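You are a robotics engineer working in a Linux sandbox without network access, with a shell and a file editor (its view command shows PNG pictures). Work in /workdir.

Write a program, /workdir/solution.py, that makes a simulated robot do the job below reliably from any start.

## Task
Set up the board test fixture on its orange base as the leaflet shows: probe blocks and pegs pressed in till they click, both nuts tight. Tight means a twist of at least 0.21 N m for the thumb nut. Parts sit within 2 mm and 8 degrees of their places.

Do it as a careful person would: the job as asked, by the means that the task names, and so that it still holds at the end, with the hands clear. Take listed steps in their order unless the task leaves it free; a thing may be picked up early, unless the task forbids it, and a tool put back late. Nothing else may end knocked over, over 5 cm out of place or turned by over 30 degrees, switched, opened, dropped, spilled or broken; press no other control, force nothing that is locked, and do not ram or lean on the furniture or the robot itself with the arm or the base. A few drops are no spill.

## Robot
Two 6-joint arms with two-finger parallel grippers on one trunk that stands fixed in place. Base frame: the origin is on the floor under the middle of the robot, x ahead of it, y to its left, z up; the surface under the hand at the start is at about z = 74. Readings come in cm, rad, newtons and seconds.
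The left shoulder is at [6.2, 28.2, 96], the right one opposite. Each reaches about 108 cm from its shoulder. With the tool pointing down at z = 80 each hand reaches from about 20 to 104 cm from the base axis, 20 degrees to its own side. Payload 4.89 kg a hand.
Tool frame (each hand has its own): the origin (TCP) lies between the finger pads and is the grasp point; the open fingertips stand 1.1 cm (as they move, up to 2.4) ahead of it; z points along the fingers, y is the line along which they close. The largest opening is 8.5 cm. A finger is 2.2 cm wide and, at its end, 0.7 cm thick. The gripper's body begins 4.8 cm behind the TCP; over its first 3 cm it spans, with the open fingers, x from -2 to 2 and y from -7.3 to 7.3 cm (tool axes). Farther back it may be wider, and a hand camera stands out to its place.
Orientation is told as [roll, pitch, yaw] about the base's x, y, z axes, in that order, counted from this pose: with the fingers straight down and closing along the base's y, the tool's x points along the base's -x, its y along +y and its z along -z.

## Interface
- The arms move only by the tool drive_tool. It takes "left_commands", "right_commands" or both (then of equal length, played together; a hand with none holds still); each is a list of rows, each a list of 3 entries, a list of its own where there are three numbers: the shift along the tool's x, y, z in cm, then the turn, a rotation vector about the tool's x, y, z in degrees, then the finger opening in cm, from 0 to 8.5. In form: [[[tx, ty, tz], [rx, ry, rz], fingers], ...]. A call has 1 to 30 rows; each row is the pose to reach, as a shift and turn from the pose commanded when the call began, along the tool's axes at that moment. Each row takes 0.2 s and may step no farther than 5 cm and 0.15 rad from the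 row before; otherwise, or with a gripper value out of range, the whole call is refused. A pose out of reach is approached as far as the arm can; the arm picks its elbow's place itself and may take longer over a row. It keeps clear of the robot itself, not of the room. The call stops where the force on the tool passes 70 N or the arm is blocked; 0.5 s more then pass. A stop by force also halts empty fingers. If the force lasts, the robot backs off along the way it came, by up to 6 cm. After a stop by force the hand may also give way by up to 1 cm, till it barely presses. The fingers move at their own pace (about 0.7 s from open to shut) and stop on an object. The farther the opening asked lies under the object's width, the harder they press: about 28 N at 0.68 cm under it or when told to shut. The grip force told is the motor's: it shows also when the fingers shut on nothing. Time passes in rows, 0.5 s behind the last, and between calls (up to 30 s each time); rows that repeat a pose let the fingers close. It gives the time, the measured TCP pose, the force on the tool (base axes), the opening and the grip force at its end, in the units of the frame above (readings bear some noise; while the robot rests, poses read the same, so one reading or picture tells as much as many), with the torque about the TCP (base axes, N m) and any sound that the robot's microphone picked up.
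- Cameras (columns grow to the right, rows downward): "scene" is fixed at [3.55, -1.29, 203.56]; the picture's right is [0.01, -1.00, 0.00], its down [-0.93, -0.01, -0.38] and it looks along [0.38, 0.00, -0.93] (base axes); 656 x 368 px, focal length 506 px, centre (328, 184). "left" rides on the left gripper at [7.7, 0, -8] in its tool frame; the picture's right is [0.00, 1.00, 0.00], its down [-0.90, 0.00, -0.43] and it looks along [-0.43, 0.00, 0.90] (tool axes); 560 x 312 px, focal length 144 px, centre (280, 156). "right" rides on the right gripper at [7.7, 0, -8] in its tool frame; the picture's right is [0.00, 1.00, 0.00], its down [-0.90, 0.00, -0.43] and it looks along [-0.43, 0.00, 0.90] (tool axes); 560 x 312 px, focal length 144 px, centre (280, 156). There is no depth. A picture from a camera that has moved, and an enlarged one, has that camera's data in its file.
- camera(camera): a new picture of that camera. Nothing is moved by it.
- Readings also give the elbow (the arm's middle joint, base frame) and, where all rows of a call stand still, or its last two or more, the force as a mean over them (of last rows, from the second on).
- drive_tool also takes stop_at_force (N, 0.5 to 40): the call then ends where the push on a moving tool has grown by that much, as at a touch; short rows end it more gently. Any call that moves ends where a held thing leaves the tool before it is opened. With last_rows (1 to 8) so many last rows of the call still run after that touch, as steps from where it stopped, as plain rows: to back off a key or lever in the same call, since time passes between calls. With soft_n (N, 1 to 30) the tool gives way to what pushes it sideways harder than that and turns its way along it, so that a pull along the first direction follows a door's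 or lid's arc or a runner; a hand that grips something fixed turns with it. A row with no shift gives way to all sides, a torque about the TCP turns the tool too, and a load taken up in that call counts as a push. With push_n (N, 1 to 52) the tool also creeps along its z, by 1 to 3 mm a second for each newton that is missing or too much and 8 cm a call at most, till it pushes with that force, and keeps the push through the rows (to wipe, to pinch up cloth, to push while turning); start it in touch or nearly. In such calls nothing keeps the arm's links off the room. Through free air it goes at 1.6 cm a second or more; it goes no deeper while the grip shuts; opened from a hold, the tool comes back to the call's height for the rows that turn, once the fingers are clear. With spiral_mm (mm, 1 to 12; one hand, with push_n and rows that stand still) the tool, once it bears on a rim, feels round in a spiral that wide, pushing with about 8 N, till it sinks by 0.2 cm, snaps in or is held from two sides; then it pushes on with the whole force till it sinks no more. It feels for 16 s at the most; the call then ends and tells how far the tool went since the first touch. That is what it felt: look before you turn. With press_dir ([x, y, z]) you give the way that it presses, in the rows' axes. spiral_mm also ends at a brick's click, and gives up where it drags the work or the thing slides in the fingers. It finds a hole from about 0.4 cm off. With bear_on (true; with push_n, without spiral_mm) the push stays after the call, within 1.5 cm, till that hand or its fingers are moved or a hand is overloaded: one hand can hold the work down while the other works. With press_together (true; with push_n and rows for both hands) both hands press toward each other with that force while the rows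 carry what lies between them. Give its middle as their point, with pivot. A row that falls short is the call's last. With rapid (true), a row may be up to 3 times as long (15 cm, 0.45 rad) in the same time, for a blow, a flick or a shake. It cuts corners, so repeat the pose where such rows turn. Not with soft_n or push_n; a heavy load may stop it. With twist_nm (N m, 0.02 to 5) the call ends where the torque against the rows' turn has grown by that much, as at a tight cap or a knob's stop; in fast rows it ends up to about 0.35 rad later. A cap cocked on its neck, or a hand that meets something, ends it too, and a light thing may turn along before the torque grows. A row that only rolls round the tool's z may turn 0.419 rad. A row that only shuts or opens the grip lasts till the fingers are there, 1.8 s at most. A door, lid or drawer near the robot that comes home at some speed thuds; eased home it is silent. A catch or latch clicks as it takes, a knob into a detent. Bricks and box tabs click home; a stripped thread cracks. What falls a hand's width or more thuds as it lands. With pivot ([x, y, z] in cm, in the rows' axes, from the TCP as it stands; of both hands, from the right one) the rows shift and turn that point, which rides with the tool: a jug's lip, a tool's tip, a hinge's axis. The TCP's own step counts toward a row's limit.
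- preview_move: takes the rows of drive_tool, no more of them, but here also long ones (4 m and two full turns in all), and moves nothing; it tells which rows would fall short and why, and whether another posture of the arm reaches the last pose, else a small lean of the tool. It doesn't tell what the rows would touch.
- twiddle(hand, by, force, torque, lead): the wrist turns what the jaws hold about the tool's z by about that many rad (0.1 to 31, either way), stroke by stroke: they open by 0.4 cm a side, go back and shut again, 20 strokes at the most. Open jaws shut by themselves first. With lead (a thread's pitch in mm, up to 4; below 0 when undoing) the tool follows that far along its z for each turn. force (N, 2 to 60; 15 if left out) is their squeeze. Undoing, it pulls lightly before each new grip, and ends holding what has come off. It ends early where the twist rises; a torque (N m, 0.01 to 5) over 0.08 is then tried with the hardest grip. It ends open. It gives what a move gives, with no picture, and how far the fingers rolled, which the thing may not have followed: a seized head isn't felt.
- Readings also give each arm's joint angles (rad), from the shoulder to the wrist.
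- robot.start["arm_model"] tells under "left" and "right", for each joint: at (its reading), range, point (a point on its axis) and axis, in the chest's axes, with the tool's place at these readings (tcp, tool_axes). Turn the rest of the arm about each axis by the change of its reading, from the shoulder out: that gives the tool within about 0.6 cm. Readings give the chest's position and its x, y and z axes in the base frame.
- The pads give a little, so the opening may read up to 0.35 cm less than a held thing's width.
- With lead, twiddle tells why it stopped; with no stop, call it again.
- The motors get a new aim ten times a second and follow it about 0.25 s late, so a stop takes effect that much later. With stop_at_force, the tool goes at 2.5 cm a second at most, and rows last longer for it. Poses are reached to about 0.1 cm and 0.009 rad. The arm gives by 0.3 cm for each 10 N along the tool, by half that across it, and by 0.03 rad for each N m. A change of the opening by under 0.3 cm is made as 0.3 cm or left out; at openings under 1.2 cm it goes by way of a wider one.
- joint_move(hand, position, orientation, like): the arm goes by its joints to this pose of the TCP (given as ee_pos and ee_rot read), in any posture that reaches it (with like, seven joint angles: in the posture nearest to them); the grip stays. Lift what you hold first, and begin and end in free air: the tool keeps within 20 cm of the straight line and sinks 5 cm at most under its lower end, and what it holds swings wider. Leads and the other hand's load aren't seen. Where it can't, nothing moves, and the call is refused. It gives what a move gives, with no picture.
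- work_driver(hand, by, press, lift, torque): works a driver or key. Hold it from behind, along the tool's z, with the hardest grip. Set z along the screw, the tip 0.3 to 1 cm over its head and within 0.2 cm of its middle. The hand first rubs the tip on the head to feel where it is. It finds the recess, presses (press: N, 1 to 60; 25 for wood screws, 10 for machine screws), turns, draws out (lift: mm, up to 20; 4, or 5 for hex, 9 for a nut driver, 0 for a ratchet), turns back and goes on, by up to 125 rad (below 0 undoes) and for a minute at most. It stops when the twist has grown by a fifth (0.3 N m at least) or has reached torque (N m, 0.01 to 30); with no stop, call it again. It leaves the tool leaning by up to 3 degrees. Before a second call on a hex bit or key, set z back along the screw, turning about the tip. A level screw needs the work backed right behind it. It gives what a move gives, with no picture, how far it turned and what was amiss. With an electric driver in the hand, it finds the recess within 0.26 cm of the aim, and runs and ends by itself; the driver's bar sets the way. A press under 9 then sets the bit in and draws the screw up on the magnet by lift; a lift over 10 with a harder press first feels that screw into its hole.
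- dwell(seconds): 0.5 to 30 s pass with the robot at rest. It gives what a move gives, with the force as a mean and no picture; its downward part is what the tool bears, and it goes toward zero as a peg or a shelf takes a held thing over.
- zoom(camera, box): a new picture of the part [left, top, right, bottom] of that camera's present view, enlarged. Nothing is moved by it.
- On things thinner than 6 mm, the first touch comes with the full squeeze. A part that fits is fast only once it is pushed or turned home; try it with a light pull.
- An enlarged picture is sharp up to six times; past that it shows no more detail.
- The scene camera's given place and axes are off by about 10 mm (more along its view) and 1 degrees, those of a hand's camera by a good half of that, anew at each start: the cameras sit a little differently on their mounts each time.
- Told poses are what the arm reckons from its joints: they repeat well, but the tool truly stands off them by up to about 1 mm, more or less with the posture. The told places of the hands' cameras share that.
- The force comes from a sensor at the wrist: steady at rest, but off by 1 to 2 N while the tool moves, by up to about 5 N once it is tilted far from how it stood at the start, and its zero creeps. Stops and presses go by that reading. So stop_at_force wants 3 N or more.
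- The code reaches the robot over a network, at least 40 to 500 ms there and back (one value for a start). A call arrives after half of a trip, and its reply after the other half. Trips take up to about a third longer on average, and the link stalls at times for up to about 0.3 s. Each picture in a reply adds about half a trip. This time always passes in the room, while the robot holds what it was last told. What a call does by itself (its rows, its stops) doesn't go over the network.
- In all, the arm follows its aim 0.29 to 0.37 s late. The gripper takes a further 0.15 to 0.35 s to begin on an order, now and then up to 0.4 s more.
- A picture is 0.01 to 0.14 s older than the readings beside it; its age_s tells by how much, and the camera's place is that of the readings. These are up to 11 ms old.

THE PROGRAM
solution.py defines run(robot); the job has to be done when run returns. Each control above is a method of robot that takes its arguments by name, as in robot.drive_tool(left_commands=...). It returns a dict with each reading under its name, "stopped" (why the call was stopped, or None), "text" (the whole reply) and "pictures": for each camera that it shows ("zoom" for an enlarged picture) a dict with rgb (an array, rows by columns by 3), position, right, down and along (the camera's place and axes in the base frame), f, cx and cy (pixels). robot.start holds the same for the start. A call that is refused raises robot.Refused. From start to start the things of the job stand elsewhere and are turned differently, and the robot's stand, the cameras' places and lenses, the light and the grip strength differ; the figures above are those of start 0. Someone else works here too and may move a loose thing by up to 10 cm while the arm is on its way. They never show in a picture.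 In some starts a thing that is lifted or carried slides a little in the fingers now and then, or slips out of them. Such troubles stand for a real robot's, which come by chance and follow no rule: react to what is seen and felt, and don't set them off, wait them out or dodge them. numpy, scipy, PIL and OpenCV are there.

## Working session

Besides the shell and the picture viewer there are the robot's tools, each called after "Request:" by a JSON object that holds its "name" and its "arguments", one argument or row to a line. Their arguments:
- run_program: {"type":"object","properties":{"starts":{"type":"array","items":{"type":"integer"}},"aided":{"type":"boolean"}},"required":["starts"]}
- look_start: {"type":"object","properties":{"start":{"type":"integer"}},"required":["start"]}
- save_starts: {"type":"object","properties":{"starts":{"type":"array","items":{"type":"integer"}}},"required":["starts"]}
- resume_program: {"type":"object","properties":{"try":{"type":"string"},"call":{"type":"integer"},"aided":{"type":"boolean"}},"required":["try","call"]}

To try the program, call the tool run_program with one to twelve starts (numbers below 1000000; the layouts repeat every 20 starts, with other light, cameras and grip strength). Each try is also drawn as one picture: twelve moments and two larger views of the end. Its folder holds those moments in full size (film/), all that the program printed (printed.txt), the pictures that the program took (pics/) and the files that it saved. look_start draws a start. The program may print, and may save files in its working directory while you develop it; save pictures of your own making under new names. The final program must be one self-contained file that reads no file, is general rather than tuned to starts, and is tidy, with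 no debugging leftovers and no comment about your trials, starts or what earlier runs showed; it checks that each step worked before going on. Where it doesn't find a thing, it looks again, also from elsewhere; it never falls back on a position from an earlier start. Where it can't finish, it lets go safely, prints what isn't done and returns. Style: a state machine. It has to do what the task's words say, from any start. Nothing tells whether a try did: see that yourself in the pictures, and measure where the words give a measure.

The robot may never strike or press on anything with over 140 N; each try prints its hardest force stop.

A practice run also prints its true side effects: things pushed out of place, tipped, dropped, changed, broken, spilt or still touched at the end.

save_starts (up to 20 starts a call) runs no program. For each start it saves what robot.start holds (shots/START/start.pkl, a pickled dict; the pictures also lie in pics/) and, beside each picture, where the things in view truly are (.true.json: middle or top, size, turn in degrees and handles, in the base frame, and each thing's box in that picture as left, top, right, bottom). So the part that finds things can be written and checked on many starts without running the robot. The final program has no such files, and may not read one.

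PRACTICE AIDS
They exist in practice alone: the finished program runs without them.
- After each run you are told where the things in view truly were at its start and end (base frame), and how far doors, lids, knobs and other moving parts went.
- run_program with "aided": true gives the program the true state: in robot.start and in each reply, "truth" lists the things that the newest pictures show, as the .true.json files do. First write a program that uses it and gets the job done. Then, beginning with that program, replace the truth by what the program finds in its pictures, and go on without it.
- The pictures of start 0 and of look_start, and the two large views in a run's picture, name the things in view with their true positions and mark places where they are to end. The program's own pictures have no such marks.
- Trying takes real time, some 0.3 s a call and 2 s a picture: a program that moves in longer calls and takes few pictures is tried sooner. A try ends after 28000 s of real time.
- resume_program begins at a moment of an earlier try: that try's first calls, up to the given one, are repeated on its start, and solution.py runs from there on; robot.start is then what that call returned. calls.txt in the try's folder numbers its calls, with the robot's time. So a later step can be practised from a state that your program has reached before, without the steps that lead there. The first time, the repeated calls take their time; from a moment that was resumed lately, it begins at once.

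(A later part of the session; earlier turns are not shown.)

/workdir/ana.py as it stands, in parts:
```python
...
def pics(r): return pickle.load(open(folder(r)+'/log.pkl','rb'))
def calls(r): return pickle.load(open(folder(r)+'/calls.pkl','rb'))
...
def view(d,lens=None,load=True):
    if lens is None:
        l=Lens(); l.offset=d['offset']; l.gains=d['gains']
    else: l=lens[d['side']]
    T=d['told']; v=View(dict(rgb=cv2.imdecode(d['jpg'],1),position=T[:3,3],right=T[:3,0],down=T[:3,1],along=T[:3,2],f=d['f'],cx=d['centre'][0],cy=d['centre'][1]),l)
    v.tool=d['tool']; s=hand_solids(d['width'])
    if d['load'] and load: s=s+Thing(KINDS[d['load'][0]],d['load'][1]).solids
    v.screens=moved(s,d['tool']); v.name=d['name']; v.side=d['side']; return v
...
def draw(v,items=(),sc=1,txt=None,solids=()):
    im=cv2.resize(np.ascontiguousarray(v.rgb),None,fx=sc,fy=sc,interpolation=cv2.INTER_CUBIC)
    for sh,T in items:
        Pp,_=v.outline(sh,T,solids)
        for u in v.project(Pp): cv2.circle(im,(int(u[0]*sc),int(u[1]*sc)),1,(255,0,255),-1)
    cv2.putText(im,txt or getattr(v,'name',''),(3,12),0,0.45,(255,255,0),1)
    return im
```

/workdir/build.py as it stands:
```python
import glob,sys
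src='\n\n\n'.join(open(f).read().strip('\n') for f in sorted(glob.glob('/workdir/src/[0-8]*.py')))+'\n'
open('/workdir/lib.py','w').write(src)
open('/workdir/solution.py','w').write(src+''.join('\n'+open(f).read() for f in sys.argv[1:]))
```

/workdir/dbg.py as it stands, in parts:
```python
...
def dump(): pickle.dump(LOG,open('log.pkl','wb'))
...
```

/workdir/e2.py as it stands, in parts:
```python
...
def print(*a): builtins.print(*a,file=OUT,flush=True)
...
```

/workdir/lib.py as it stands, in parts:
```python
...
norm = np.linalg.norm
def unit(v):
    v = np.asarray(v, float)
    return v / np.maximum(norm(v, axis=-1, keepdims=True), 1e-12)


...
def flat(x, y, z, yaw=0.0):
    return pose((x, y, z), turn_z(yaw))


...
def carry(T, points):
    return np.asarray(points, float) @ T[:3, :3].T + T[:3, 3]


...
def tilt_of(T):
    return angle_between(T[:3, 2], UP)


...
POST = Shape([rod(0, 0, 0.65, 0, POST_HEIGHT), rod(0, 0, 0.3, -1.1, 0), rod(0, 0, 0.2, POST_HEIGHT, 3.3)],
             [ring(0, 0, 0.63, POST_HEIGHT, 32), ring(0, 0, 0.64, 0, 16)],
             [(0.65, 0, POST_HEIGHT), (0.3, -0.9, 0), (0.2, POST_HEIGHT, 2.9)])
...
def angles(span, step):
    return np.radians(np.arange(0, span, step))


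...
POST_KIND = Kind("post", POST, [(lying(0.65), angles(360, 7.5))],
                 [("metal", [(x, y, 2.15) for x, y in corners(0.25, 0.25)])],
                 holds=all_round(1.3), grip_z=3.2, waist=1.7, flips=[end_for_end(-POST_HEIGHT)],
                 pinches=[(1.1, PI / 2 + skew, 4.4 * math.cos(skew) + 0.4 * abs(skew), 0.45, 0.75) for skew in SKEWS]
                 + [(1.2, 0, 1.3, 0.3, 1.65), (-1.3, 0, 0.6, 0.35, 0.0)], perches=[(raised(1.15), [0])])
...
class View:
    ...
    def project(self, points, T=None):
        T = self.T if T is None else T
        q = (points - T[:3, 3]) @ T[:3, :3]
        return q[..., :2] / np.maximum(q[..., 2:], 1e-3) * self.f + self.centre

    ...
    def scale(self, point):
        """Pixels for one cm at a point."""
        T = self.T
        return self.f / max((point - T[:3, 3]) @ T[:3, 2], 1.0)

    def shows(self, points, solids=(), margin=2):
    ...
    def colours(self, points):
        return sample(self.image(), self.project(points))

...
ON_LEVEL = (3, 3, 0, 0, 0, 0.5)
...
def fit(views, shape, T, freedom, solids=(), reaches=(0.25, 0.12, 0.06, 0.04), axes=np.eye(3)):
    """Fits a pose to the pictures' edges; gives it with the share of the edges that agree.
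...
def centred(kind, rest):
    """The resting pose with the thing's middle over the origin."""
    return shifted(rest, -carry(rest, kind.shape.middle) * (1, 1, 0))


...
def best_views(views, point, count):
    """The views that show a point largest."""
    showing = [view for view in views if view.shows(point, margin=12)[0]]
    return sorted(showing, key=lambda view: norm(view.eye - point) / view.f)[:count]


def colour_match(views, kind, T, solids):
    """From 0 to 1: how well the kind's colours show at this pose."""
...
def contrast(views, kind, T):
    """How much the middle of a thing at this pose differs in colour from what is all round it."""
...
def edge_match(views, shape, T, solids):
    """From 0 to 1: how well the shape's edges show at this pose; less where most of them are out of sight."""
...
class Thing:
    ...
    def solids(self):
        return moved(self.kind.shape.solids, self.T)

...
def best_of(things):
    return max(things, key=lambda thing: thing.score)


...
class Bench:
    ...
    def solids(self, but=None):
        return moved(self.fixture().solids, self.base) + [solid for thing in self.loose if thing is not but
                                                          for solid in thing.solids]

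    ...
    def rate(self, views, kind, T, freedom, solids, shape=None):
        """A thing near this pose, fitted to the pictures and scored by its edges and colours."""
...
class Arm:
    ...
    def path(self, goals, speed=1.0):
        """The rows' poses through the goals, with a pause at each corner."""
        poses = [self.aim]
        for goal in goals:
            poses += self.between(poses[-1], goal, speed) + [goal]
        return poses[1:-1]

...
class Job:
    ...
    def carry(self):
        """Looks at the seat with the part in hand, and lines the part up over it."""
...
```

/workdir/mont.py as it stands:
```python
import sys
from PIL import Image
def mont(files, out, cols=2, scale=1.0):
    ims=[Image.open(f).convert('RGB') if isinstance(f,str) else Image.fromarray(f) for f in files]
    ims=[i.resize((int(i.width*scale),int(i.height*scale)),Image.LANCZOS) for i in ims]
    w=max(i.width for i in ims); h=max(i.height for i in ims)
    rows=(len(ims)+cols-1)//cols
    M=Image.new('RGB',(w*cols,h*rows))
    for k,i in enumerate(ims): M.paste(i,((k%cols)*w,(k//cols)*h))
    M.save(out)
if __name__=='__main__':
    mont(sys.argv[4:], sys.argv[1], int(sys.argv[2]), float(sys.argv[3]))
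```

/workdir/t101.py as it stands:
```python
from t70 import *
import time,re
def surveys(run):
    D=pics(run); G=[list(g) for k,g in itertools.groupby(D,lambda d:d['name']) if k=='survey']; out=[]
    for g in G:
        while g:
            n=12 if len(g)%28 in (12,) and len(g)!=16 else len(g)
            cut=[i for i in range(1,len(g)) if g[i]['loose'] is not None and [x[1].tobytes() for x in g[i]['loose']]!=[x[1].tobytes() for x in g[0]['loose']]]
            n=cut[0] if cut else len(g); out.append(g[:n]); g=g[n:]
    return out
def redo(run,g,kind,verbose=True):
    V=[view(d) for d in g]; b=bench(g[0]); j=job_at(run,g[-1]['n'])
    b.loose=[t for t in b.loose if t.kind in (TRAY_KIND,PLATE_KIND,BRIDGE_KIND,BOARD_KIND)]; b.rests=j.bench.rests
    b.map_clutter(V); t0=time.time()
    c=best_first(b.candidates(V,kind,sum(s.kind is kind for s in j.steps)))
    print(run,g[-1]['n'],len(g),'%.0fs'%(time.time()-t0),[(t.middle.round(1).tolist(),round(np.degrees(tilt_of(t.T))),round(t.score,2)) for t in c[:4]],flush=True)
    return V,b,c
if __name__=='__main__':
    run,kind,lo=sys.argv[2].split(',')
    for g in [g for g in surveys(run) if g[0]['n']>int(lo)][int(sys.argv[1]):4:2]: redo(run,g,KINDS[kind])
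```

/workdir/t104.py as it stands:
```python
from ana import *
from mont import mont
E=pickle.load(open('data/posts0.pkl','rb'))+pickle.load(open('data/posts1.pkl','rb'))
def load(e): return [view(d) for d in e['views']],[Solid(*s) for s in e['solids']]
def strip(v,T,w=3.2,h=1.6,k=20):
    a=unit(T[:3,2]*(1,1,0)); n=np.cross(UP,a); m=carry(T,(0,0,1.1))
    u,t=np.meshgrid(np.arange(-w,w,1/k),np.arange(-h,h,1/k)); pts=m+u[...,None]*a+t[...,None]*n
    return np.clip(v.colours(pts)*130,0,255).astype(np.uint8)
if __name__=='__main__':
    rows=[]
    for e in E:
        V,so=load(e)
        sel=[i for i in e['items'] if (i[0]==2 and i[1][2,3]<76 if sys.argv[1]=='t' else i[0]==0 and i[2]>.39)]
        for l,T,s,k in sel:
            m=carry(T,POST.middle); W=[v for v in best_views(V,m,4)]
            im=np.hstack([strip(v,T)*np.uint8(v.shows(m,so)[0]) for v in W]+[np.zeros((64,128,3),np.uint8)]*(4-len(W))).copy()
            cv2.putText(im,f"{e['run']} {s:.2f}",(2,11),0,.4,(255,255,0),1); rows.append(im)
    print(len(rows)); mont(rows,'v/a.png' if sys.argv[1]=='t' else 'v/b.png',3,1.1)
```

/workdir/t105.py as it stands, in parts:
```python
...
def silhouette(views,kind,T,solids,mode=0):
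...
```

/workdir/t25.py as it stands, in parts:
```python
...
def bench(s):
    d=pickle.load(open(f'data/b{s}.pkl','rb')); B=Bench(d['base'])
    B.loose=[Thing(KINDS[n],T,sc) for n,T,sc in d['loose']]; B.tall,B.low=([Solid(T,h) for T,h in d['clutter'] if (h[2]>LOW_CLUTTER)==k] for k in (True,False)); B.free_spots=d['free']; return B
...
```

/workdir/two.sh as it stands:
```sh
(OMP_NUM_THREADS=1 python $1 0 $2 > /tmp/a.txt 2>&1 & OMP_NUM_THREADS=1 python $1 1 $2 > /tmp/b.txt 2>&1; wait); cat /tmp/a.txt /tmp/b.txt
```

```bash
cd /workdir; cat > t106.py <<'EOF'
from t105 import *
R=[]
for e in E[int(sys.argv[1])::2]:
    V,so=load(e)
    for l,T,s,k in e['items']:
        if l==1 or (l==0 and s<.15): continue
        m=carry(T,POST.middle); W=best_views(V,m,4); s2=[x for x in so if norm(x.T[:3,3]-m)<x.reach+12]
        a=silhouette(W,POST_KIND,T,s2)
        T2,share=fit(W,POST,T,(1e-4,)*6,s2,reaches=(0.1,))
        R.append(dict(l=l,run=e['run'],m=m,s=s,k=k,ncc=np.mean(a) if a else 0,edge=edge_match(W,POST,T,s2),col=colour_match(W,POST_KIND,T,s2),con=contrast(W,POST_KIND,T),share=share,tilt=tilt_of(T)))
pickle.dump(R,open(f'/tmp/R{sys.argv[1]}.pkl','wb'))
EOF
python build.py >/dev/null; time bash two.sh t106.py
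cat > t107.py <<'EOF'
import pickle,numpy as np,math
R=pickle.load(open('/tmp/R0.pkl','rb'))+pickle.load(open('/tmp/R1.pkl','rb'))
R=[r for r in R if r['tilt']>0.6]
print(len(R),sum(r['l']==2 for r in R))
base=lambda r: math.sqrt(r['share']*r['edge'])
I=np.interp
F={'old':lambda r:base(r)*r['col']*I(r['con'],(.1,.45),(.6,1.2)),
'sqrt':lambda r:base(r)*r['col']**.5*I(r['con'],(.1,.45),(.6,1.2)),
'ncc':lambda r:base(r)*r['col']**.5*I(r['ncc'],(0,.7),(.4,1.15)),
'ncc1':lambda r:base(r)*r['col']*I(r['ncc'],(0,.7),(.5,1.3)),
'ncc.3':lambda r:base(r)*r['col']**.3*I(r['ncc'],(0,.7),(.3,1.1)),
'both':lambda r:base(r)*r['col']**.5*I(r['ncc'],(0,.6),(.5,1.05))*I(r['con'],(.1,.45),(.75,1.1)),
'both2':lambda r:base(r)*r['col']**.5*I(r['ncc'],(-.1,.5),(.4,1.))*I(r['con'],(.1,.45),(.6,1.2)),
}
for n,f in F.items():
    t=np.sort([f(r) for r in R if r['l']==2]); fl=np.sort([f(r) for r in R if r['l']==0])[::-1]
    wins=0;tot=0
    for run in {r['run'] for r in R}:
        for r in [r for r in R if r['run']==run and r['l']==2]:
            tot+=1; wins+= f(r)>max([f(x) for x in R if x['run']==run and x['l']==0]+[.28])
    print(n,'true',t[:12].round(2),'med %.2f'%np.median(t),'\n    false',fl[:12].round(2),'wins',wins,tot,'t>.36',(t>.36).sum(),'t>.52',(t>.52).sum(),'f>.36',(fl>.36).sum())
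EOF
python t107.py
```

```text
471 44
old true [0.3  0.31 0.33 0.34 0.35 0.35 0.38 0.38 0.38 0.39 0.4  0.45] med 0.57 
    false [0.57 0.55 0.51 0.51 0.49 0.48 0.48 0.46 0.44 0.43 0.43 0.43] wins 30 44 t>.36 38 t>.52 28 f>.36 31
sqrt true [0.3  0.33 0.33 0.35 0.36 0.37 0.38 0.39 0.39 0.4  0.4  0.45] med 0.59 
    false [0.57 0.55 0.51 0.51 0.51 0.49 0.49 0.46 0.44 0.44 0.43 0.43] wins 31 44 t>.36 40 t>.52 28 f>.36 43
ncc true [0.21 0.25 0.29 0.31 0.34 0.35 0.35 0.36 0.36 0.38 0.39 0.4 ] med 0.56 
    false [0.51 0.49 0.41 0.4  0.39 0.38 0.38 0.38 0.38 0.36 0.36 0.36] wins 38 44 t>.36 37 t>.52 24 f>.36 11
ncc1 true [0.23 0.28 0.32 0.36 0.39 0.4  0.41 0.42 0.42 0.44 0.45 0.46] med 0.60 
    false [0.59 0.56 0.47 0.46 0.45 0.44 0.44 0.44 0.43 0.42 0.42 0.41] wins 37 44 t>.36 40 t>.52 28 f>.36 52
ncc.3 true [0.18 0.23 0.27 0.29 0.31 0.31 0.32 0.33 0.33 0.36 0.36 0.36] med 0.53 
    false [0.48 0.46 0.38 0.37 0.36 0.35 0.35 0.35 0.35 0.35 0.34 0.33] wins 37 44 t>.36 34 t>.52 24 f>.36 5
both true [0.23 0.27 0.29 0.3  0.31 0.32 0.34 0.34 0.34 0.36 0.37 0.43] med 0.57 
    false [0.45 0.44 0.4  0.38 0.36 0.35 0.35 0.34 0.34 0.34 0.32 0.31] wins 36 44 t>.36 35 t>.52 24 f>.36 5
both2 true [0.25 0.27 0.27 0.3  0.3  0.32 0.32 0.33 0.34 0.34 0.4  0.4 ] med 0.59 
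    false [0.43 0.42 0.41 0.4  0.39 0.38 0.38 0.37 0.36 0.35 0.34 0.34] wins 36 44 t>.36 34 t>.52 28 f>.36 9
real	0m10.557s
user	0m20.143s
sys	0m0.449s
```

```bash
cd /workdir; cat ana.py; cat t102.py | head -40; echo ----; cat t103.py | head -50; ls runs | tail -30
```

```text
import sys,pickle,glob,numpy as np,cv2
from lib import *
from mont import mont
np.set_printoptions(precision=2,suppress=True,linewidth=190)
KINDS = {k.name: k for k in [BASE_KIND, TRAY_KIND, PLATE_KIND, POST_KIND, BOARD_KIND, SLEEVE_KIND, BRIDGE_KIND, NUT_KIND, PEG_KIND, *BLOCK_KINDS.values()]}
def folder(r): return sorted(glob.glob(f"runs/{int(str(r).split(chr(95))[0]):03d}_start"+(str(r).split(chr(95))[1] if chr(95) in str(r) else "*")))[0]
def pics(r): return pickle.load(open(folder(r)+'/log.pkl','rb'))
def calls(r): return pickle.load(open(folder(r)+'/calls.pkl','rb'))
def P(T): return f"{T[:3,3]} yaw {np.degrees(yaw_of(T)):.1f} tilt {np.degrees(tilt_of(T)):.1f}"
def view(d,lens=None,load=True):
    if lens is None:
        l=Lens(); l.offset=d['offset']; l.gains=d['gains']
    else: l=lens[d['side']]
    T=d['told']; v=View(dict(rgb=cv2.imdecode(d['jpg'],1),position=T[:3,3],right=T[:3,0],down=T[:3,1],along=T[:3,2],f=d['f'],cx=d['centre'][0],cy=d['centre'][1]),l)
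    v.tool=d['tool']; s=hand_solids(d['width'])
    if d['load'] and load: s=s+Thing(KINDS[d['load'][0]],d['load'][1]).solids
    v.screens=moved(s,d['tool']); v.name=d['name']; v.side=d['side']; return v
def bench(d):
    b=Bench(d['base']); b.fitted=[Thing(KINDS[n],T) for n,T in d['fitted']]; b.loose=[Thing(KINDS[n],T) for n,T in d['loose']]; return b
def draw(v,items=(),sc=1,txt=None,solids=()):
    im=cv2.resize(np.ascontiguousarray(v.rgb),None,fx=sc,fy=sc,interpolation=cv2.INTER_CUBIC)
    for sh,T in items:
        Pp,_=v.outline(sh,T,solids)
        for u in v.project(Pp): cv2.circle(im,(int(u[0]*sc),int(u[1]*sc)),1,(255,0,255),-1)
    cv2.putText(im,txt or getattr(v,'name',''),(3,12),0,0.45,(255,255,0),1)
    return im
from t101 import *
from mont import mont
run='30_122'; kind=PEG_KIND; ims=[]
for g in [g for g in surveys(run) if g[0]['n']>604][:3]:
    V=[view(d) for d in g]; b=bench(g[0]); b.loose=[t for t in b.loose if t.kind in (TRAY_KIND,PLATE_KIND)]; b.map_clutter(V); solids=b.solids()
    guess=carry(b.base,(6.4,6.75,0.0)); print('guess',guess)
    for support in b.supports()[:2]:
        top=support.corners()[:,2].max()
        spots=b.chart.part(support.corners(),2).spots(V,top+.9,solids,'dark')
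        print(top,len(spots),[(k,s.round(1).tolist()) for k,s in enumerate(spots) if norm((s-guess)[:2])<4])
    t=b.tumbled(V,kind,guess,solids); print(P(t.T),t.score,t.solids[0].T[:3,3])
    for v in best_views(V,guess,4):
        u=v.project(guess[None])[0]; im=draw(v,[(PEG,t.T)],4,' ',solids); im=cv2.copyMakeBorder(im,200,200,200,200,0)
        ims.append(im[int(u[1]*4+50):int(u[1]*4+350),int(u[0]*4+50):int(u[0]*4+350)])
mont(ims,'v/a.png',4,.8)
----
# collect lying-post candidates (true and false) with their views, for designing the score
from t101 import *
import os,lib
def truth_of(C,a,b):
    pts=[]
    for c in [c for c in C if a<=c['n']<=b][::-1]:
        for t in c.get('truth',[]):
            if t['name']=='support post' and not any(norm(np.subtract(t['centre'],q['centre']))<1 for q in pts): pts.append(t)
    return pts
runs=[f"{int(d[5:8])}_{d.split('start')[1]}" for d in sorted(glob.glob('runs/0[23][0-9]_*')) if os.path.exists(d+'/log.txt') and int(d[5:8]) in (23,28,29,30,24) and re.search(r'== survey \[post',open(d+'/log.txt').read())]
out=[]
for run in runs[int(sys.argv[1])::2]:
    C=calls(run); seen=[]
    for g in surveys(run):
        if g[0]['step']!='post' or len(g)<12: continue
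        tr=[t for t in truth_of(C,g[0]['n'],g[-1]['n']) if t['tilt']>30]
        key=[np.round(t['centre'],0).tolist() for t in tr]
        if not tr or seen.count(key)>=2: continue
        seen.append(key)
        V=[view(d) for d in g]; b=bench(g[0]); j=job_at(run,g[-1]['n'])
        b.loose=[t for t in b.loose if t.kind in (TRAY_KIND,PLATE_KIND,BRIDGE_KIND,BOARD_KIND)]; b.map_clutter(V); solids=b.solids()
        sw=[T for support in b.supports() for T in sweep(b.chart,V,POST_KIND,*POST_KIND.rests[0],support,solids,9+16*(support is TABLE))]
        c=[b.rate(V,POST_KIND,T,ON_LEVEL,solids) for T in sw]
        c=[(k,t) for k,t in enumerate(c) if t.score>.2 and clearance(t.balls(1),solids)>-OVERLAP and not b.under_clutter(t.middle)]
        items=[(any(norm(t.middle-q['centre'])<.8 for q in tr),t.T,t.score,k) for k,t in c]
        for q in tr:
            best=best_of(b.rate(V,POST_KIND,flat(*q['centre'][:2],q['centre'][2]-.65,y)@centred(POST_KIND,POST_KIND.rests[0][0]),ON_LEVEL,solids) for y in angles(360,15))
            items.append((2,best.T,best.score,-1))
            print(run,g[-1]['n'],q['centre'],q['tilt'],'ideal %.2f'%best.score,'swept',[(k,round(s,2)) for l,T,s,k in items if l==1 and norm(carry(T,POST.middle)-q['centre'])<.8],'false',sorted([round(s,2) for l,T,s,k in items if not l])[::-1][:3],flush=True)
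        out.append(dict(run=run,n=g[-1]['n'],views=g,items=items,solids=[(s.T,s.half,s.is_round) for s in solids]))
pickle.dump(out,open(f'data/posts{sys.argv[1]}.pkl','wb'))
028_start97
028_start98
028_start99
029_start100
029_start101
029_start103
029_start104
029_start106
029_start107
029_start111
029_start112
029_start113
029_start114
029_start117
029_start119
030_start120
030_start121
030_start122
030_start123
030_start124
030_start125
030_start128
030_start129
030_start130
030_start135
030_start136
030_start138
031_start130
032_start142
032_start145
```

```bash
cd /workdir; cat > t108.py <<'EOF'
# close views of lying posts: old and new score
from t105 import *
import os,re
runs=[f"{int(d[5:8])}_{d.split('start')[1]}" for d in sorted(glob.glob('runs/0[23][0-9]_*')) if os.path.exists(d+'/log.txt') and int(d[5:8]) in (23,28,29,30,24) and re.search(r'== survey \[post',open(d+'/log.txt').read())]
I=np.interp
for run in runs[int(sys.argv[1])::2]:
    C=calls(run); L=pics(run); groups=[]
    for d in L:
        if d['name']=='locate' and d['step']=='post':
            if groups and d['n']-groups[-1][-1]['n']<8: groups[-1].append(d)
            else: groups.append([d])
    for g in groups:
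        tr=[t for c in C if g[0]['n']-1<=c['n']<=g[-1]['n'] for t in c.get('truth',[]) if t['name']=='support post' and t['tilt']>30]
        if not tr: continue
        V=[view(d) for d in g][:3]; b=bench(g[0])
        q=[t for t in tr if V[0].shows(np.array(t['centre']),margin=30)[0]]
        if not q: continue
        q=q[0]
        b.loose=[t for t in b.loose if not (t.kind is POST_KIND and norm(t.middle-q['centre'])<2)]; so=b.solids()
        out=[]
        for k in range(1,len(V)+1):
            best=best_of(b.rate(V[:k],POST_KIND,flat(*q['centre'][:2],q['centre'][2]-.65,y)@centred(POST_KIND,POST_KIND.rests[0][0]),ON_LEVEL,so) for y in angles(360,20))
            T=best.T; W=V[:k]; a=silhouette(W,POST_KIND,T,so); n=np.mean(a) if a else 0
            out.append('%.2f/%.2f (ncc %.2f)'%(best.score,best.score/I(contrast(W,POST_KIND,T),(.1,.45),(.6,1.2))*I(n,(0,.7),(.45,1.2)),n))
        print(run,g[0]['n'],q['centre'],q['tilt'],*out,flush=True)
EOF
time bash two.sh t108.py
```

```text
23_41 353 [60.5, 3.6, 74.7] 90 0.70/0.71 (ncc 0.71) 0.79/0.79 (ncc 0.72) 0.78/0.83 (ncc 0.71)
23_41 372 [49.5, 27.7, 74.6] 90 0.36/0.28 (ncc 0.02) 0.29/0.22 (ncc 0.02) 0.31/0.19 (ncc 0.10)
30_121 346 [65.4, 6.4, 77.9] 90 0.48/0.53 (ncc 0.42) 0.70/0.70 (ncc 0.59)
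30_123 412 [59.0, 8.1, 74.7] 90 0.47/0.46 (ncc 0.31) 0.40/0.45 (ncc 0.31) 0.36/0.45 (ncc 0.40)
30_123 431 [72.3, 13.1, 74.6] 90 0.32/0.24 (ncc 0.32) 0.30/0.25 (ncc 0.32)
30_123 521 [72.3, 12.5, 74.7] 90 0.32/0.25 (ncc 0.30) 0.31/0.24 (ncc 0.30)
30_125 235 [57.4, 10.4, 74.7] 90 0.74/0.53 (ncc 0.37) 0.72/0.48 (ncc 0.33)
30_125 253 [69.0, -11.7, 74.7] 90 0.42/0.25 (ncc 0.24) 0.51/0.32 (ncc 0.29)
23_44 502 [76.1, 13.3, 78.6] 90 0.50/0.51 (ncc 0.26) 0.54/0.37 (ncc 0.26) 0.61/0.38 (ncc 0.26)
30_130 250 [59.2, 7.1, 77.9] 90 0.34/0.31 (ncc 0.34) 0.84/0.62 (ncc 0.41)
real	0m8.820s
user	0m11.181s
sys	0m0.802s
```

```bash
cd /workdir; cat > t109.py <<'EOF'
from t105 import *
ims=[]
for run,n,c in [('23_41',372,(49.5,27.7,74.6)),('30_123',412,(59,8.1,74.7)),('30_123',431,(72.3,13.1,74.6)),('30_125',235,(57.4,10.4,74.7)),('30_125',253,(69,-11.7,74.7)),('23_44',502,(76.1,13.3,78.6))]:
    g=[d for d in pics(run) if n<=d['n']<n+8 and d['name']=='locate'][:2]
    V=[view(d) for d in g]; b=bench(g[0]); b.loose=[t for t in b.loose if not (t.kind is POST_KIND and norm(t.middle-c)<2)]; so=b.solids()
    best=best_of(b.rate(V,POST_KIND,flat(*c[:2],c[2]-.65,y)@centred(POST_KIND,POST_KIND.rests[0][0]),ON_LEVEL,so) for y in angles(360,20))
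    for v in V:
      for items in ([],[(POST,best.T)]):
        u=v.project(np.array([c]))[0]; s=200*v.scale(np.array(c))/200; k=300/(7*v.f/norm(v.eye-c))
        im=draw(v,items,k,' ',so); im=cv2.copyMakeBorder(im,200,200,200,200,0)
        im=im[int(u[1]*k+50):int(u[1]*k+350),int(u[0]*k+50):int(u[0]*k+350)].copy(); cv2.putText(im,f'{run} {n}',(3,14),0,.5,(255,255,0),1); ims.append(im)
mont(ims,'v/a.png',8,.62)
EOF
python t109.py
```

```text
(no output)
```

View /workdir/v/a.png

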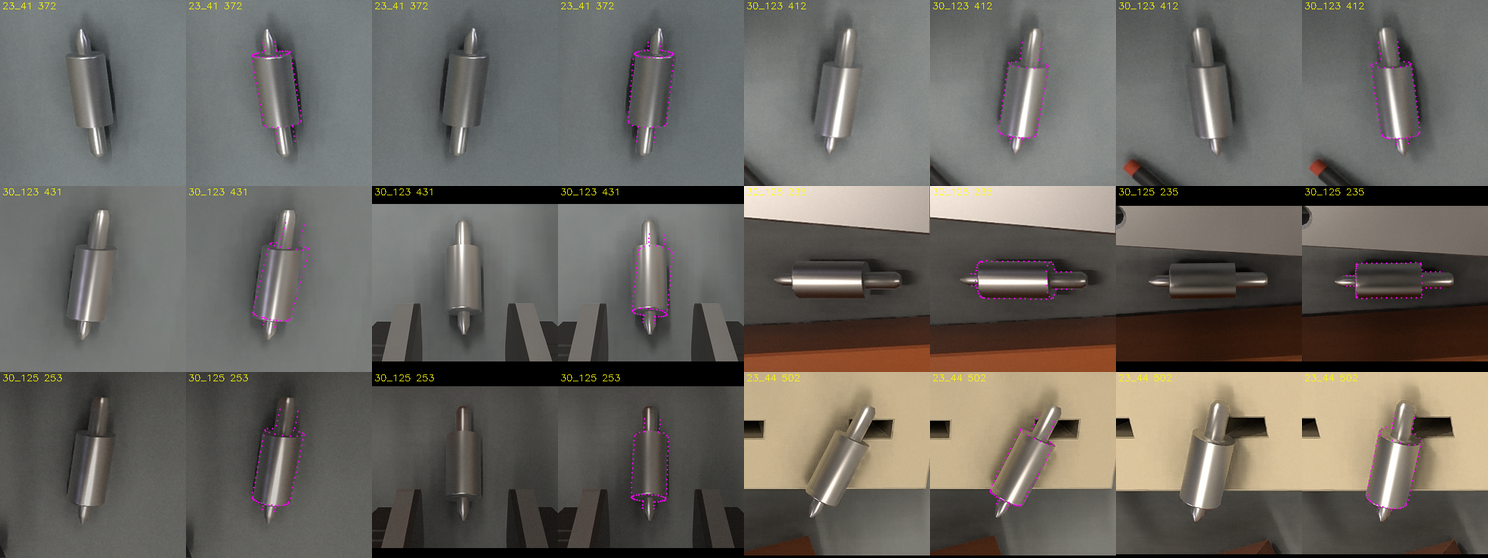

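```bash
cd /workdir; grep -n "POST" src/10_parts.py; sed -n 1,214p src/20_vision.py
```

```text
52:POST_HOLES = corners(6.0, 2.1)
58:STUD_TOP, POST_HEIGHT, SLEEVE_LENGTH, BRIDGE_THICK, BOARD_THICK, NUT_THICK = 8.0, 2.4, 5.2, 1.0, 0.2, 1.4
65:             + [ring(x, y, 0.39, 0, 10) for x, y in POST_HOLES])
75:POST = Shape([rod(0, 0, 0.65, 0, POST_HEIGHT), rod(0, 0, 0.3, -1.1, 0), rod(0, 0, 0.2, POST_HEIGHT, 3.3)],
76:             [ring(0, 0, 0.63, POST_HEIGHT, 32), ring(0, 0, 0.64, 0, 16)],
77:             [(0.65, 0, POST_HEIGHT), (0.3, -0.9, 0), (0.2, POST_HEIGHT, 2.9)])
80:              + [ring(x, y, 0.26, 0, 8) for x, y in POST_HOLES])
159:POST_KIND = Kind("post", POST, [(lying(0.65), angles(360, 7.5))],
161:                 holds=all_round(1.3), grip_z=3.2, waist=1.7, flips=[end_for_end(-POST_HEIGHT)],

# ---------------------------------------------------------------- pictures and fitting

def sample(image, uv):
    """Bilinear values of an image at pixel places of any array shape."""
    flat_uv = np.clip(uv.reshape(-1, 2) - 0.5, -9999, 9999).astype(np.float32)
    count = len(flat_uv)
    grid = np.zeros((count // 1024 + 1, 1024, 2), np.float32)
    grid.reshape(-1, 2)[:count] = flat_uv
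    values = cv2.remap(image, grid, None, cv2.INTER_LINEAR, borderMode=cv2.BORDER_CONSTANT)
    return values.reshape((-1,) + image.shape[2:])[:count].reshape(uv.shape[:-1] + image.shape[2:])


class Lens:
    """What is learnt about one camera: how it truly sits on its mount, and its colour cast."""

    def __init__(self):
        self.offset, self.base_views = np.eye(4), []
        self.gains = np.ones(3, np.float32)


class View:
    """One picture with its camera's place; screens are the fingers that stand in it."""

    def __init__(self, picture, lens, screens=()):
        self.rgb, self.lens, self.screens = np.asarray(picture["rgb"]), lens, list(screens)
        u, _, vt = np.linalg.svd(np.array([picture["right"], picture["down"], picture["along"]], float).T)
        self.told = pose(picture["position"], u @ vt)
        self.f, self.centre = float(picture["f"]), np.array([picture["cx"], picture["cy"]], float)
        self.size = np.array(self.rgb.shape[1::-1])
        self.tensors, self.smooth = {}, None

    @property
    def T(self):
        return self.told @ self.lens.offset

    @property
    def eye(self):
        return self.T[:3, 3]

    def image(self):
        """The picture without its colour cast, scaled so that the bench is about 1."""
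        if self.smooth is None:
            self.smooth = cv2.GaussianBlur(self.rgb.astype(np.float32), (0, 0), 0.7) / 120
        return self.smooth * self.lens.gains

    def project(self, points, T=None):
        T = self.T if T is None else T
        q = (points - T[:3, 3]) @ T[:3, :3]
        return q[..., :2] / np.maximum(q[..., 2:], 1e-3) * self.f + self.centre

    def ray(self, uv):
        uv = (np.asarray(uv, float) - self.centre) / self.f
        return np.concatenate([uv, np.ones(uv.shape[:-1] + (1,))], -1) @ self.T[:3, :3].T

    def on_level(self, uv, z):
        d = self.ray(uv)
        return self.eye + d * ((z - self.eye[2]) / d[..., 2:])

    def scale(self, point):
        """Pixels for one cm at a point."""
        T = self.T
        return self.f / max((point - T[:3, 3]) @ T[:3, 2], 1.0)

    def shows(self, points, solids=(), margin=2):
        points = np.atleast_2d(points)
        uv, eye = self.project(points), self.eye
        seen = ((uv > margin) & (uv < self.size - margin)).all(-1)
        for solid in itertools.chain(self.screens, solids):
            if seen.any():
                seen &= ~solid.hides(points, eye)
        return seen

    def colours(self, points):
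        return sample(self.image(), self.project(points))

    def glares(self, points):
        return sample(self.rgb, self.project(points)).max(-1) > 248

    def outline(self, shape, T, solids=()):
        """World points and tangents of the shape's edges that show in this picture."""
        edges = shape.outline(carry(inverse(T), self.eye))
        points, tangents = carry(T, edges[:, :3]), edges[:, 3:] @ T[:3, :3].T
        seen = self.shows(points, solids, 4) if len(points) else np.zeros(0, bool)
        return points[seen], tangents[seen]

    def normals(self, points, tangents):
        uv = self.project(points)
        t = unit(self.project(points + 0.01 * tangents) - uv)
        return uv, np.stack([t[..., 1], -t[..., 0]], -1)

    def edge_strength(self, uv, n, blur):
        """From 0 to 1: how well an edge with these normals shows at these pixels."""
        blur = max(1, round(blur * 2)) / 2
        if blur not in self.tensors:
            image = cv2.GaussianBlur(np.sqrt(self.image() + 0.02), (0, 0), blur)
            gain = math.hypot(blur, 1.2) * 2.5 / 8
            gx, gy = (cv2.Sobel(image, cv2.CV_32F, k, 1 - k) * gain for k in (1, 0))
            self.tensors[blur] = np.stack([(gx * gx).mean(2), (gx * gy).mean(2), (gy * gy).mean(2)], -1)
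        t = sample(self.tensors[blur], uv)
        across = t[..., 0] * n[..., 0] ** 2 + 2 * t[..., 1] * n[..., 0] * n[..., 1] + t[..., 2] * n[..., 1] ** 2
        step = np.sqrt(np.maximum(across - 2 * (t[..., 0] + t[..., 2] - across), 0))
        return step / (step + 0.08)

    def find_edges(self, points, tangents, reach):
        """For each model point the picture's edge within reach (pixels): place, normal, weight."""
        uv, n = self.normals(points, tangents)
        s = np.arange(-reach - 1.5, reach + 1.6, 0.5)
        along = np.stack([-n[:, 1], n[:, 0]], -1)
        grid = uv[:, None] + s[None, :, None] * n[:, None]
        image = self.image()
        profile = sum(sample(image, grid + k * along[:, None]) for k in (-1.5, 0, 1.5)) / 3
        step, s = norm(profile[:, 4:] - profile[:, :-4], axis=2), s[2:-2]
        peak = (step[:, 1:-1] >= step[:, :-2]) & (step[:, 1:-1] > step[:, 2:])
        worth = np.where(peak, np.sqrt(step[:, 1:-1]) * (1 - 0.5 * (s[1:-1] / (reach + 1)) ** 2), 0)
        k, rows = worth.argmax(1) + 1, np.arange(len(uv))
        a, b, c = step[rows, k - 1], step[rows, k], step[rows, k + 1]
        offset = s[k] + 0.25 * np.clip((a - c) / np.minimum(a - 2 * b + c, -1e-6), -1, 1)
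        inside = ((grid[:, [0, -1]] > 1) & (grid[:, [0, -1]] < self.size - 1)).all((1, 2))
        weight = np.clip((b - 0.04) / 0.15, 0, 1) * (worth.max(1) > 0) * inside
        return uv + offset[:, None] * n, n, weight


def snap(view, shape, T, radius, solids=(), normal=UP):
    """The pose, slid by up to radius in the plane with this normal, where the edges show best."""
    points, tangents = view.outline(shape, T, solids)
    if len(points) < 8:
        return T
    keep = slice(None, None, len(points) // 120 + 1)
    uv, n = view.normals(points[keep], tangents[keep])
    middle = points.mean(0)
    reach = radius * view.scale(middle)
    step = max(1.0, reach / 16)
    s = np.arange(-round(reach / step), round(reach / step) + 1) * step
    shifts = np.stack(np.meshgrid(s, s), -1).reshape(-1, 2)
    score = view.edge_strength(uv + shifts[:, None], n, 0.6 * step + 0.4).mean(1)
    ray = view.ray(view.project(middle) + shifts[np.argmax(score - 0.02 * norm(shifts, axis=1) / reach)])
    return shifted(T, view.eye + ray * ((middle - view.eye) @ normal) / (ray @ normal) - middle)


ANY_WAY = (3, 3, 3, 0.5, 0.5, 0.5)
ON_LEVEL = (3, 3, 0, 0, 0, 0.5)
SLID = (1, 1, 0, 0, 0, 0.3)


def fit(views, shape, T, freedom, solids=(), reaches=(0.25, 0.12, 0.06, 0.04), axes=np.eye(3)):
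    """Fits a pose to the pictures' edges; gives it with the share of the edges that agree.

    Freedom tells how far the pose may be off along and about the axes; 0 fixes that way.
    """
    freedom, total, share = np.array(freedom, float), np.zeros(6), 0.0
    free = freedom > 0
    for reach in reaches:
        found = []
        for view in views:
            points, tangents = view.outline(shape, T, solids)
            if len(points) >= 6:
                pixels = max(2.0, reach * view.scale(points.mean(0)))
                found.append((view, carry(inverse(T), points), pixels) + view.find_edges(points, tangents, pixels))
        if not found:
            return T, 0.0
        for _ in range(4):
            rows, misses, weights, agree = [], [], [], []
            for view, own, pixels, uv, n, weight in found:
                C, points = view.T, carry(T, own)
                q = (points - C[:3, 3]) @ C[:3, :3]
                miss = ((q[:, :2] / q[:, 2:] * view.f + view.centre - uv) * n).sum(1)
                g = (np.c_[n, -(n * q[:, :2]).sum(1) / q[:, 2]] * view.f / q[:, 2:]) @ C[:3, :3].T
                rows.append(np.c_[g @ axes, np.cross(points - T[:3, 3], g) @ axes])
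                misses.append(miss)
                weights.append(weight / (1 + (miss / (0.3 * pixels)) ** 2) ** 2 * min(1.0, 30 / len(miss)))
                agree.append((weight > 0.1) & (np.abs(miss) < max(1.0, 0.03 * view.f / q[:, 2].mean())))
            J, miss, w = np.vstack(rows)[:, free], np.concatenate(misses), np.concatenate(weights)
            prior = 1 / freedom[free] ** 2
            step = np.zeros(6)
            step[free] = -np.linalg.solve(J.T @ (J * w[:, None]) + np.diag(prior),
                                          J.T @ (w * miss) + prior * total[free])
            total += step
            T = pose(T[:3, 3] + axes @ step[:3], turn(axes @ step[3:]) @ T[:3, :3])
            share = float(np.concatenate(agree).mean())
    return T, share


def calibrate(views, base):
    """Finds how a hand camera sits on its mount from its views of the base; gives the base's pose or None."""
    lens = views[0].lens

    def unpack(x):
        return pose(x[:3], turn(x[3:6])), flat(x[6], x[7], TABLE_Z + BASE_HEIGHT, x[8])

    def misses(x):
        offset, T = unpack(x)
        edges = [((view.project(carry(T, own), view.told @ offset) - uv) * n).sum(1) * weight
                 for view, own, uv, n, weight in found]
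        return np.concatenate(edges + [x[:3], x[3:6] / 0.01])

    x = np.r_[np.zeros(6), base[:2, 3], yaw_of(base)]
    for radius, reaches in ((2.0, (0.6, 0.45, 0.3, 0.2)), (1.0, (0.3, 0.2)), (0.4, (0.2,))):
        found = []
        for view in views:
            T = snap(view, BASE, base, radius)
            T, _ = fit([view], BASE, T, (3, 3, 2, 0.02, 0.02, 0.1), reaches=reaches)
            T, share = fit([view], BASE, T, (1, 1, 1, 0.1, 0.1, 0.1))
            points, tangents = view.outline(BASE, T)
            if share > 0.6 and len(points) > 120 and gap(T, base) < 2 * radius:
                found.append((view, carry(inverse(T), points)) + view.find_edges(points, tangents, 2.0))
        if len(found) < 2:
            return None
        best = least_squares(misses, x, loss="soft_l1", f_scale=0.5)
        x = best.x
        lens.offset, base = unpack(x)
    yaws = [hand_yaw(view.tool) for view, *_ in found]
    return base if len(found) >= 4 and np.ptp(yaws) > 1.1 and np.median(np.abs(best.fun)) < 1.0 else None
```

```bash
cd /workdir; cat > t110.py <<'EOF'
from t105 import *
import os,re
def strips(views,T,solids):
    m=carry(T,POST.middle); out=[]
    u,t=np.meshgrid(np.arange(-3.2,3.21,0.2),np.arange(-1.2,1.21,0.1),indexing='ij')
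    for v in views:
        pts=m+u[...,None]*T[:3,2]+t[...,None]*unit(np.cross(T[:3,2],v.eye-m))
        out.append((v.colours(pts),v.shows(pts.reshape(-1,3),solids).reshape(u.shape)))
    return out
def feats(W,T,s2,**k):
    T2,share=fit(W,POST,T,(1e-4,)*6,s2,reaches=(0.1,)); a=silhouette(W,POST_KIND,T,s2)
    return dict(k,m=carry(T,POST.middle),ncc=np.mean(a) if a else 0,edge=edge_match(W,POST,T,s2),col=colour_match(W,POST_KIND,T,s2),con=contrast(W,POST_KIND,T),share=share,tilt=tilt_of(T),strips=strips(W,T,s2))
R=[]
for e in E[int(sys.argv[1])::2]:
    V,so=load(e)
    for l,T,s,k in e['items']:
        if l==1 or (l==0 and s<.15): continue
        m=carry(T,POST.middle); W=best_views(V,m,4); s2=[x for x in so if norm(x.T[:3,3]-m)<x.reach+12]
        R.append(feats(W,T,s2,l=l,run=e['run']+str(e['n']),close=False))
runs=[f"{int(d[5:8])}_{d.split('start')[1]}" for d in sorted(glob.glob('runs/0[23][0-9]_*')) if os.path.exists(d+'/log.txt') and int(d[5:8]) in (23,28,29,30,24) and re.search(r'== survey \[post',open(d+'/log.txt').read())]
for run in runs[int(sys.argv[1])::2]:
    C=calls(run); L=pics(run); groups=[]
    for d in L:
        if d['name']=='locate' and d['step']=='post':
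            if groups and d['n']-groups[-1][-1]['n']<8: groups[-1].append(d)
            else: groups.append([d])
    for g in groups:
        tr=[t for c in C if g[0]['n']-1<=c['n']<=g[-1]['n'] for t in c.get('truth',[]) if t['name']=='support post']
        V=[view(d) for d in g][:3]; b=bench(g[0])
        mine=[t for t in b.loose if t.kind is POST_KIND and V[0].shows(t.middle,margin=30)[0]]
        q=[t for t in tr if t['tilt']>30 and V[0].shows(np.array(t['centre']),margin=30)[0]]
        if q: c,l=np.array(q[0]['centre']),2
        elif mine and tilt_of(mine[0].T)>.6 and not any(norm(mine[0].middle-t['centre'])<2 for t in tr): c,l=mine[0].middle,0
        else: continue
        b.loose=[t for t in b.loose if not (t.kind is POST_KIND and norm(t.middle-c)<2)]; so=b.solids()
        for k in range(1,len(V)+1):
            best=best_of(b.rate(V[:k],POST_KIND,flat(*c[:2],c[2]-.65,y)@centred(POST_KIND,POST_KIND.rests[0][0]),ON_LEVEL,so) for y in angles(360,20))
            R.append(feats(V[:k],best.T,so,l=l,run=run+' '+str(g[0]['n']),close=True))
pickle.dump(R,open(f'/tmp/R{sys.argv[1]}.pkl','wb'))
EOF
time bash two.sh t110.py
cat > t107.py <<'EOF'
import pickle,numpy as np,math
R=pickle.load(open('/tmp/R0.pkl','rb'))+pickle.load(open('/tmp/R1.pkl','rb'))
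R=[r for r in R if r['tilt']>0.6]
U=np.arange(-3.2,3.21,0.2); Tt=np.arange(-1.2,1.21,0.1)
def gleam(r,pct=25,mode=0,w=5):
    out=[]
    for c,sh in r['strips']:
        if sh[np.abs(U)<1.1][:,np.abs(Tt)<.6].mean()<.6: continue
        g=np.sqrt(c.min(2).clip(0,3))
        ridge=np.array([g[:,k]-np.maximum(g[:,max(0,k-w-2):k].min(1),g[:,k+1:k+w+3].min(1)) for k in range(6,19)]).T
        body=np.percentile(ridge[np.abs(U)<.9],pct,axis=0)
        beyond=np.maximum(ridge[U>2.5].mean(0),ridge[U<-2.5].mean(0)).clip(0)
        out.append((body-mode*beyond).max())
    return np.mean(out) if out else 0
for r in R: r['g0']=gleam(r); r['g1']=gleam(r,mode=1)
base=lambda r: math.sqrt(r['share']*r['edge'])
I=np.interp
if __name__=='__main__':
  for close in (False,True):
    S=[r for r in R if r['close']==close]
    for k in ('g0','g1'):
        print(close,k,'true',np.percentile([r[k] for r in S if r['l']==2],(0,10,25,50,90)).round(2),'false',np.percentile([r[k] for r in S if r['l']==0],(50,75,90,97,100)).round(2))
  F={'sqrt':lambda r:base(r)*r['col']**.5*I(r['con'],(.1,.45),(.6,1.2)),
  'ncc':lambda r:base(r)*r['col']**.5*I(r['ncc'],(0,.7),(.45,1.2)),
  'g0':lambda r:base(r)*r['col']**.5*I(r['g0'],(0,.3),(.4,1.3)),
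  'g1':lambda r:base(r)*r['col']**.5*I(r['g1'],(0,.25),(.4,1.3)),
  'g1b':lambda r:base(r)*I(r['g1'],(0,.25),(.3,1.2)),
  }
  for n,f in F.items():
    S=[r for r in R if not r['close']]
    t=np.sort([f(r) for r in S if r['l']==2]); fl=np.sort([f(r) for r in S if r['l']==0])[::-1]
    wins=sum(f(r)>max([f(x) for x in S if x['run']==r['run'] and x['l']==0]+[.28]) for r in S if r['l']==2)
    print(n,'true',t[:12].round(2),'med %.2f'%np.median(t),'\n    false',fl[:12].round(2),'wins',wins,len(t),'t>.36',(t>.36).sum(),'t>.52',(t>.52).sum(),'f>.36',(fl>.36).sum())
    S=[r for r in R if r['close']]
    print('    close true',np.sort([f(r) for r in S if r['l']==2])[:12].round(2),'false',np.sort([f(r) for r in S if r['l']==0])[::-1][:8].round(2))
EOF
python t107.py
```

```text
False g0 true [0.25 0.28 0.35 0.39 0.55] false [0.01 0.02 0.07 0.15 0.62]
False g1 true [0.13 0.27 0.34 0.39 0.54] false [0.   0.01 0.03 0.08 0.46]
True g0 true [0.21 0.22 0.28 0.48 0.63] false [0.01 0.02 0.06 0.11 0.15]
True g1 true [0.21 0.22 0.28 0.45 0.61] false [0.   0.01 0.04 0.06 0.13]
sqrt true [0.3  0.33 0.33 0.35 0.36 0.37 0.38 0.39 0.39 0.4  0.4  0.45] med 0.59 
    false [0.57 0.55 0.51 0.51 0.51 0.49 0.49 0.46 0.44 0.44 0.43 0.43] wins 32 44 t>.36 40 t>.52 28 f>.36 43
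    close true [0.28 0.3  0.3  0.31 0.31 0.32 0.36 0.36 0.4  0.4  0.42 0.47] false [0.37 0.28 0.27 0.26 0.25 0.23 0.22 0.22]
ncc true [0.23 0.27 0.31 0.33 0.36 0.37 0.38 0.38 0.39 0.4  0.41 0.42] med 0.58 
    false [0.54 0.52 0.44 0.42 0.42 0.41 0.41 0.41 0.4  0.38 0.38 0.38] wins 39 44 t>.36 39 t>.52 26 f>.36 22
    close true [0.19 0.22 0.24 0.24 0.24 0.24 0.25 0.31 0.33 0.33 0.37 0.38] false [0.3  0.29 0.27 0.26 0.24 0.21 0.2  0.2 ]
g0 true [0.42 0.45 0.46 0.46 0.49 0.51 0.52 0.52 0.53 0.57 0.58 0.59] med 0.65 
    false [0.45 0.43 0.41 0.39 0.39 0.34 0.34 0.33 0.33 0.32 0.32 0.32] wins 44 44 t>.36 44 t>.52 38 f>.36 5
    close true [0.32 0.33 0.33 0.36 0.44 0.45 0.52 0.52 0.56 0.67 0.67 0.69] false [0.28 0.17 0.16 0.15 0.15 0.15 0.14 0.14]
g1 true [0.38 0.44 0.46 0.46 0.47 0.49 0.53 0.53 0.54 0.54 0.57 0.58] med 0.65 
    false [0.38 0.36 0.34 0.32 0.32 0.31 0.31 0.3  0.3  0.3  0.29 0.28] wins 44 44 t>.36 44 t>.52 38 f>.36 2
    close true [0.36 0.36 0.36 0.4  0.44 0.45 0.52 0.56 0.58 0.67 0.67 0.69] false [0.19 0.15 0.14 0.14 0.14 0.13 0.13 0.12]
g1b true [0.34 0.41 0.45 0.46 0.46 0.46 0.49 0.49 0.5  0.5  0.53 0.53] med 0.60 
    false [0.55 0.47 0.47 0.44 0.43 0.41 0.39 0.36 0.33 0.31 0.31 0.3 ] wins 43 44 t>.36 43 t>.52 34 f>.36 8
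    close true [0.33 0.33 0.33 0.37 0.41 0.42 0.48 0.52 0.53 0.62 0.62 0.63] false [0.15 0.14 0.14 0.12 0.12 0.11 0.11 0.1 ]
real	0m42.742s
user	1m6.363s
sys	0m0.707s
```

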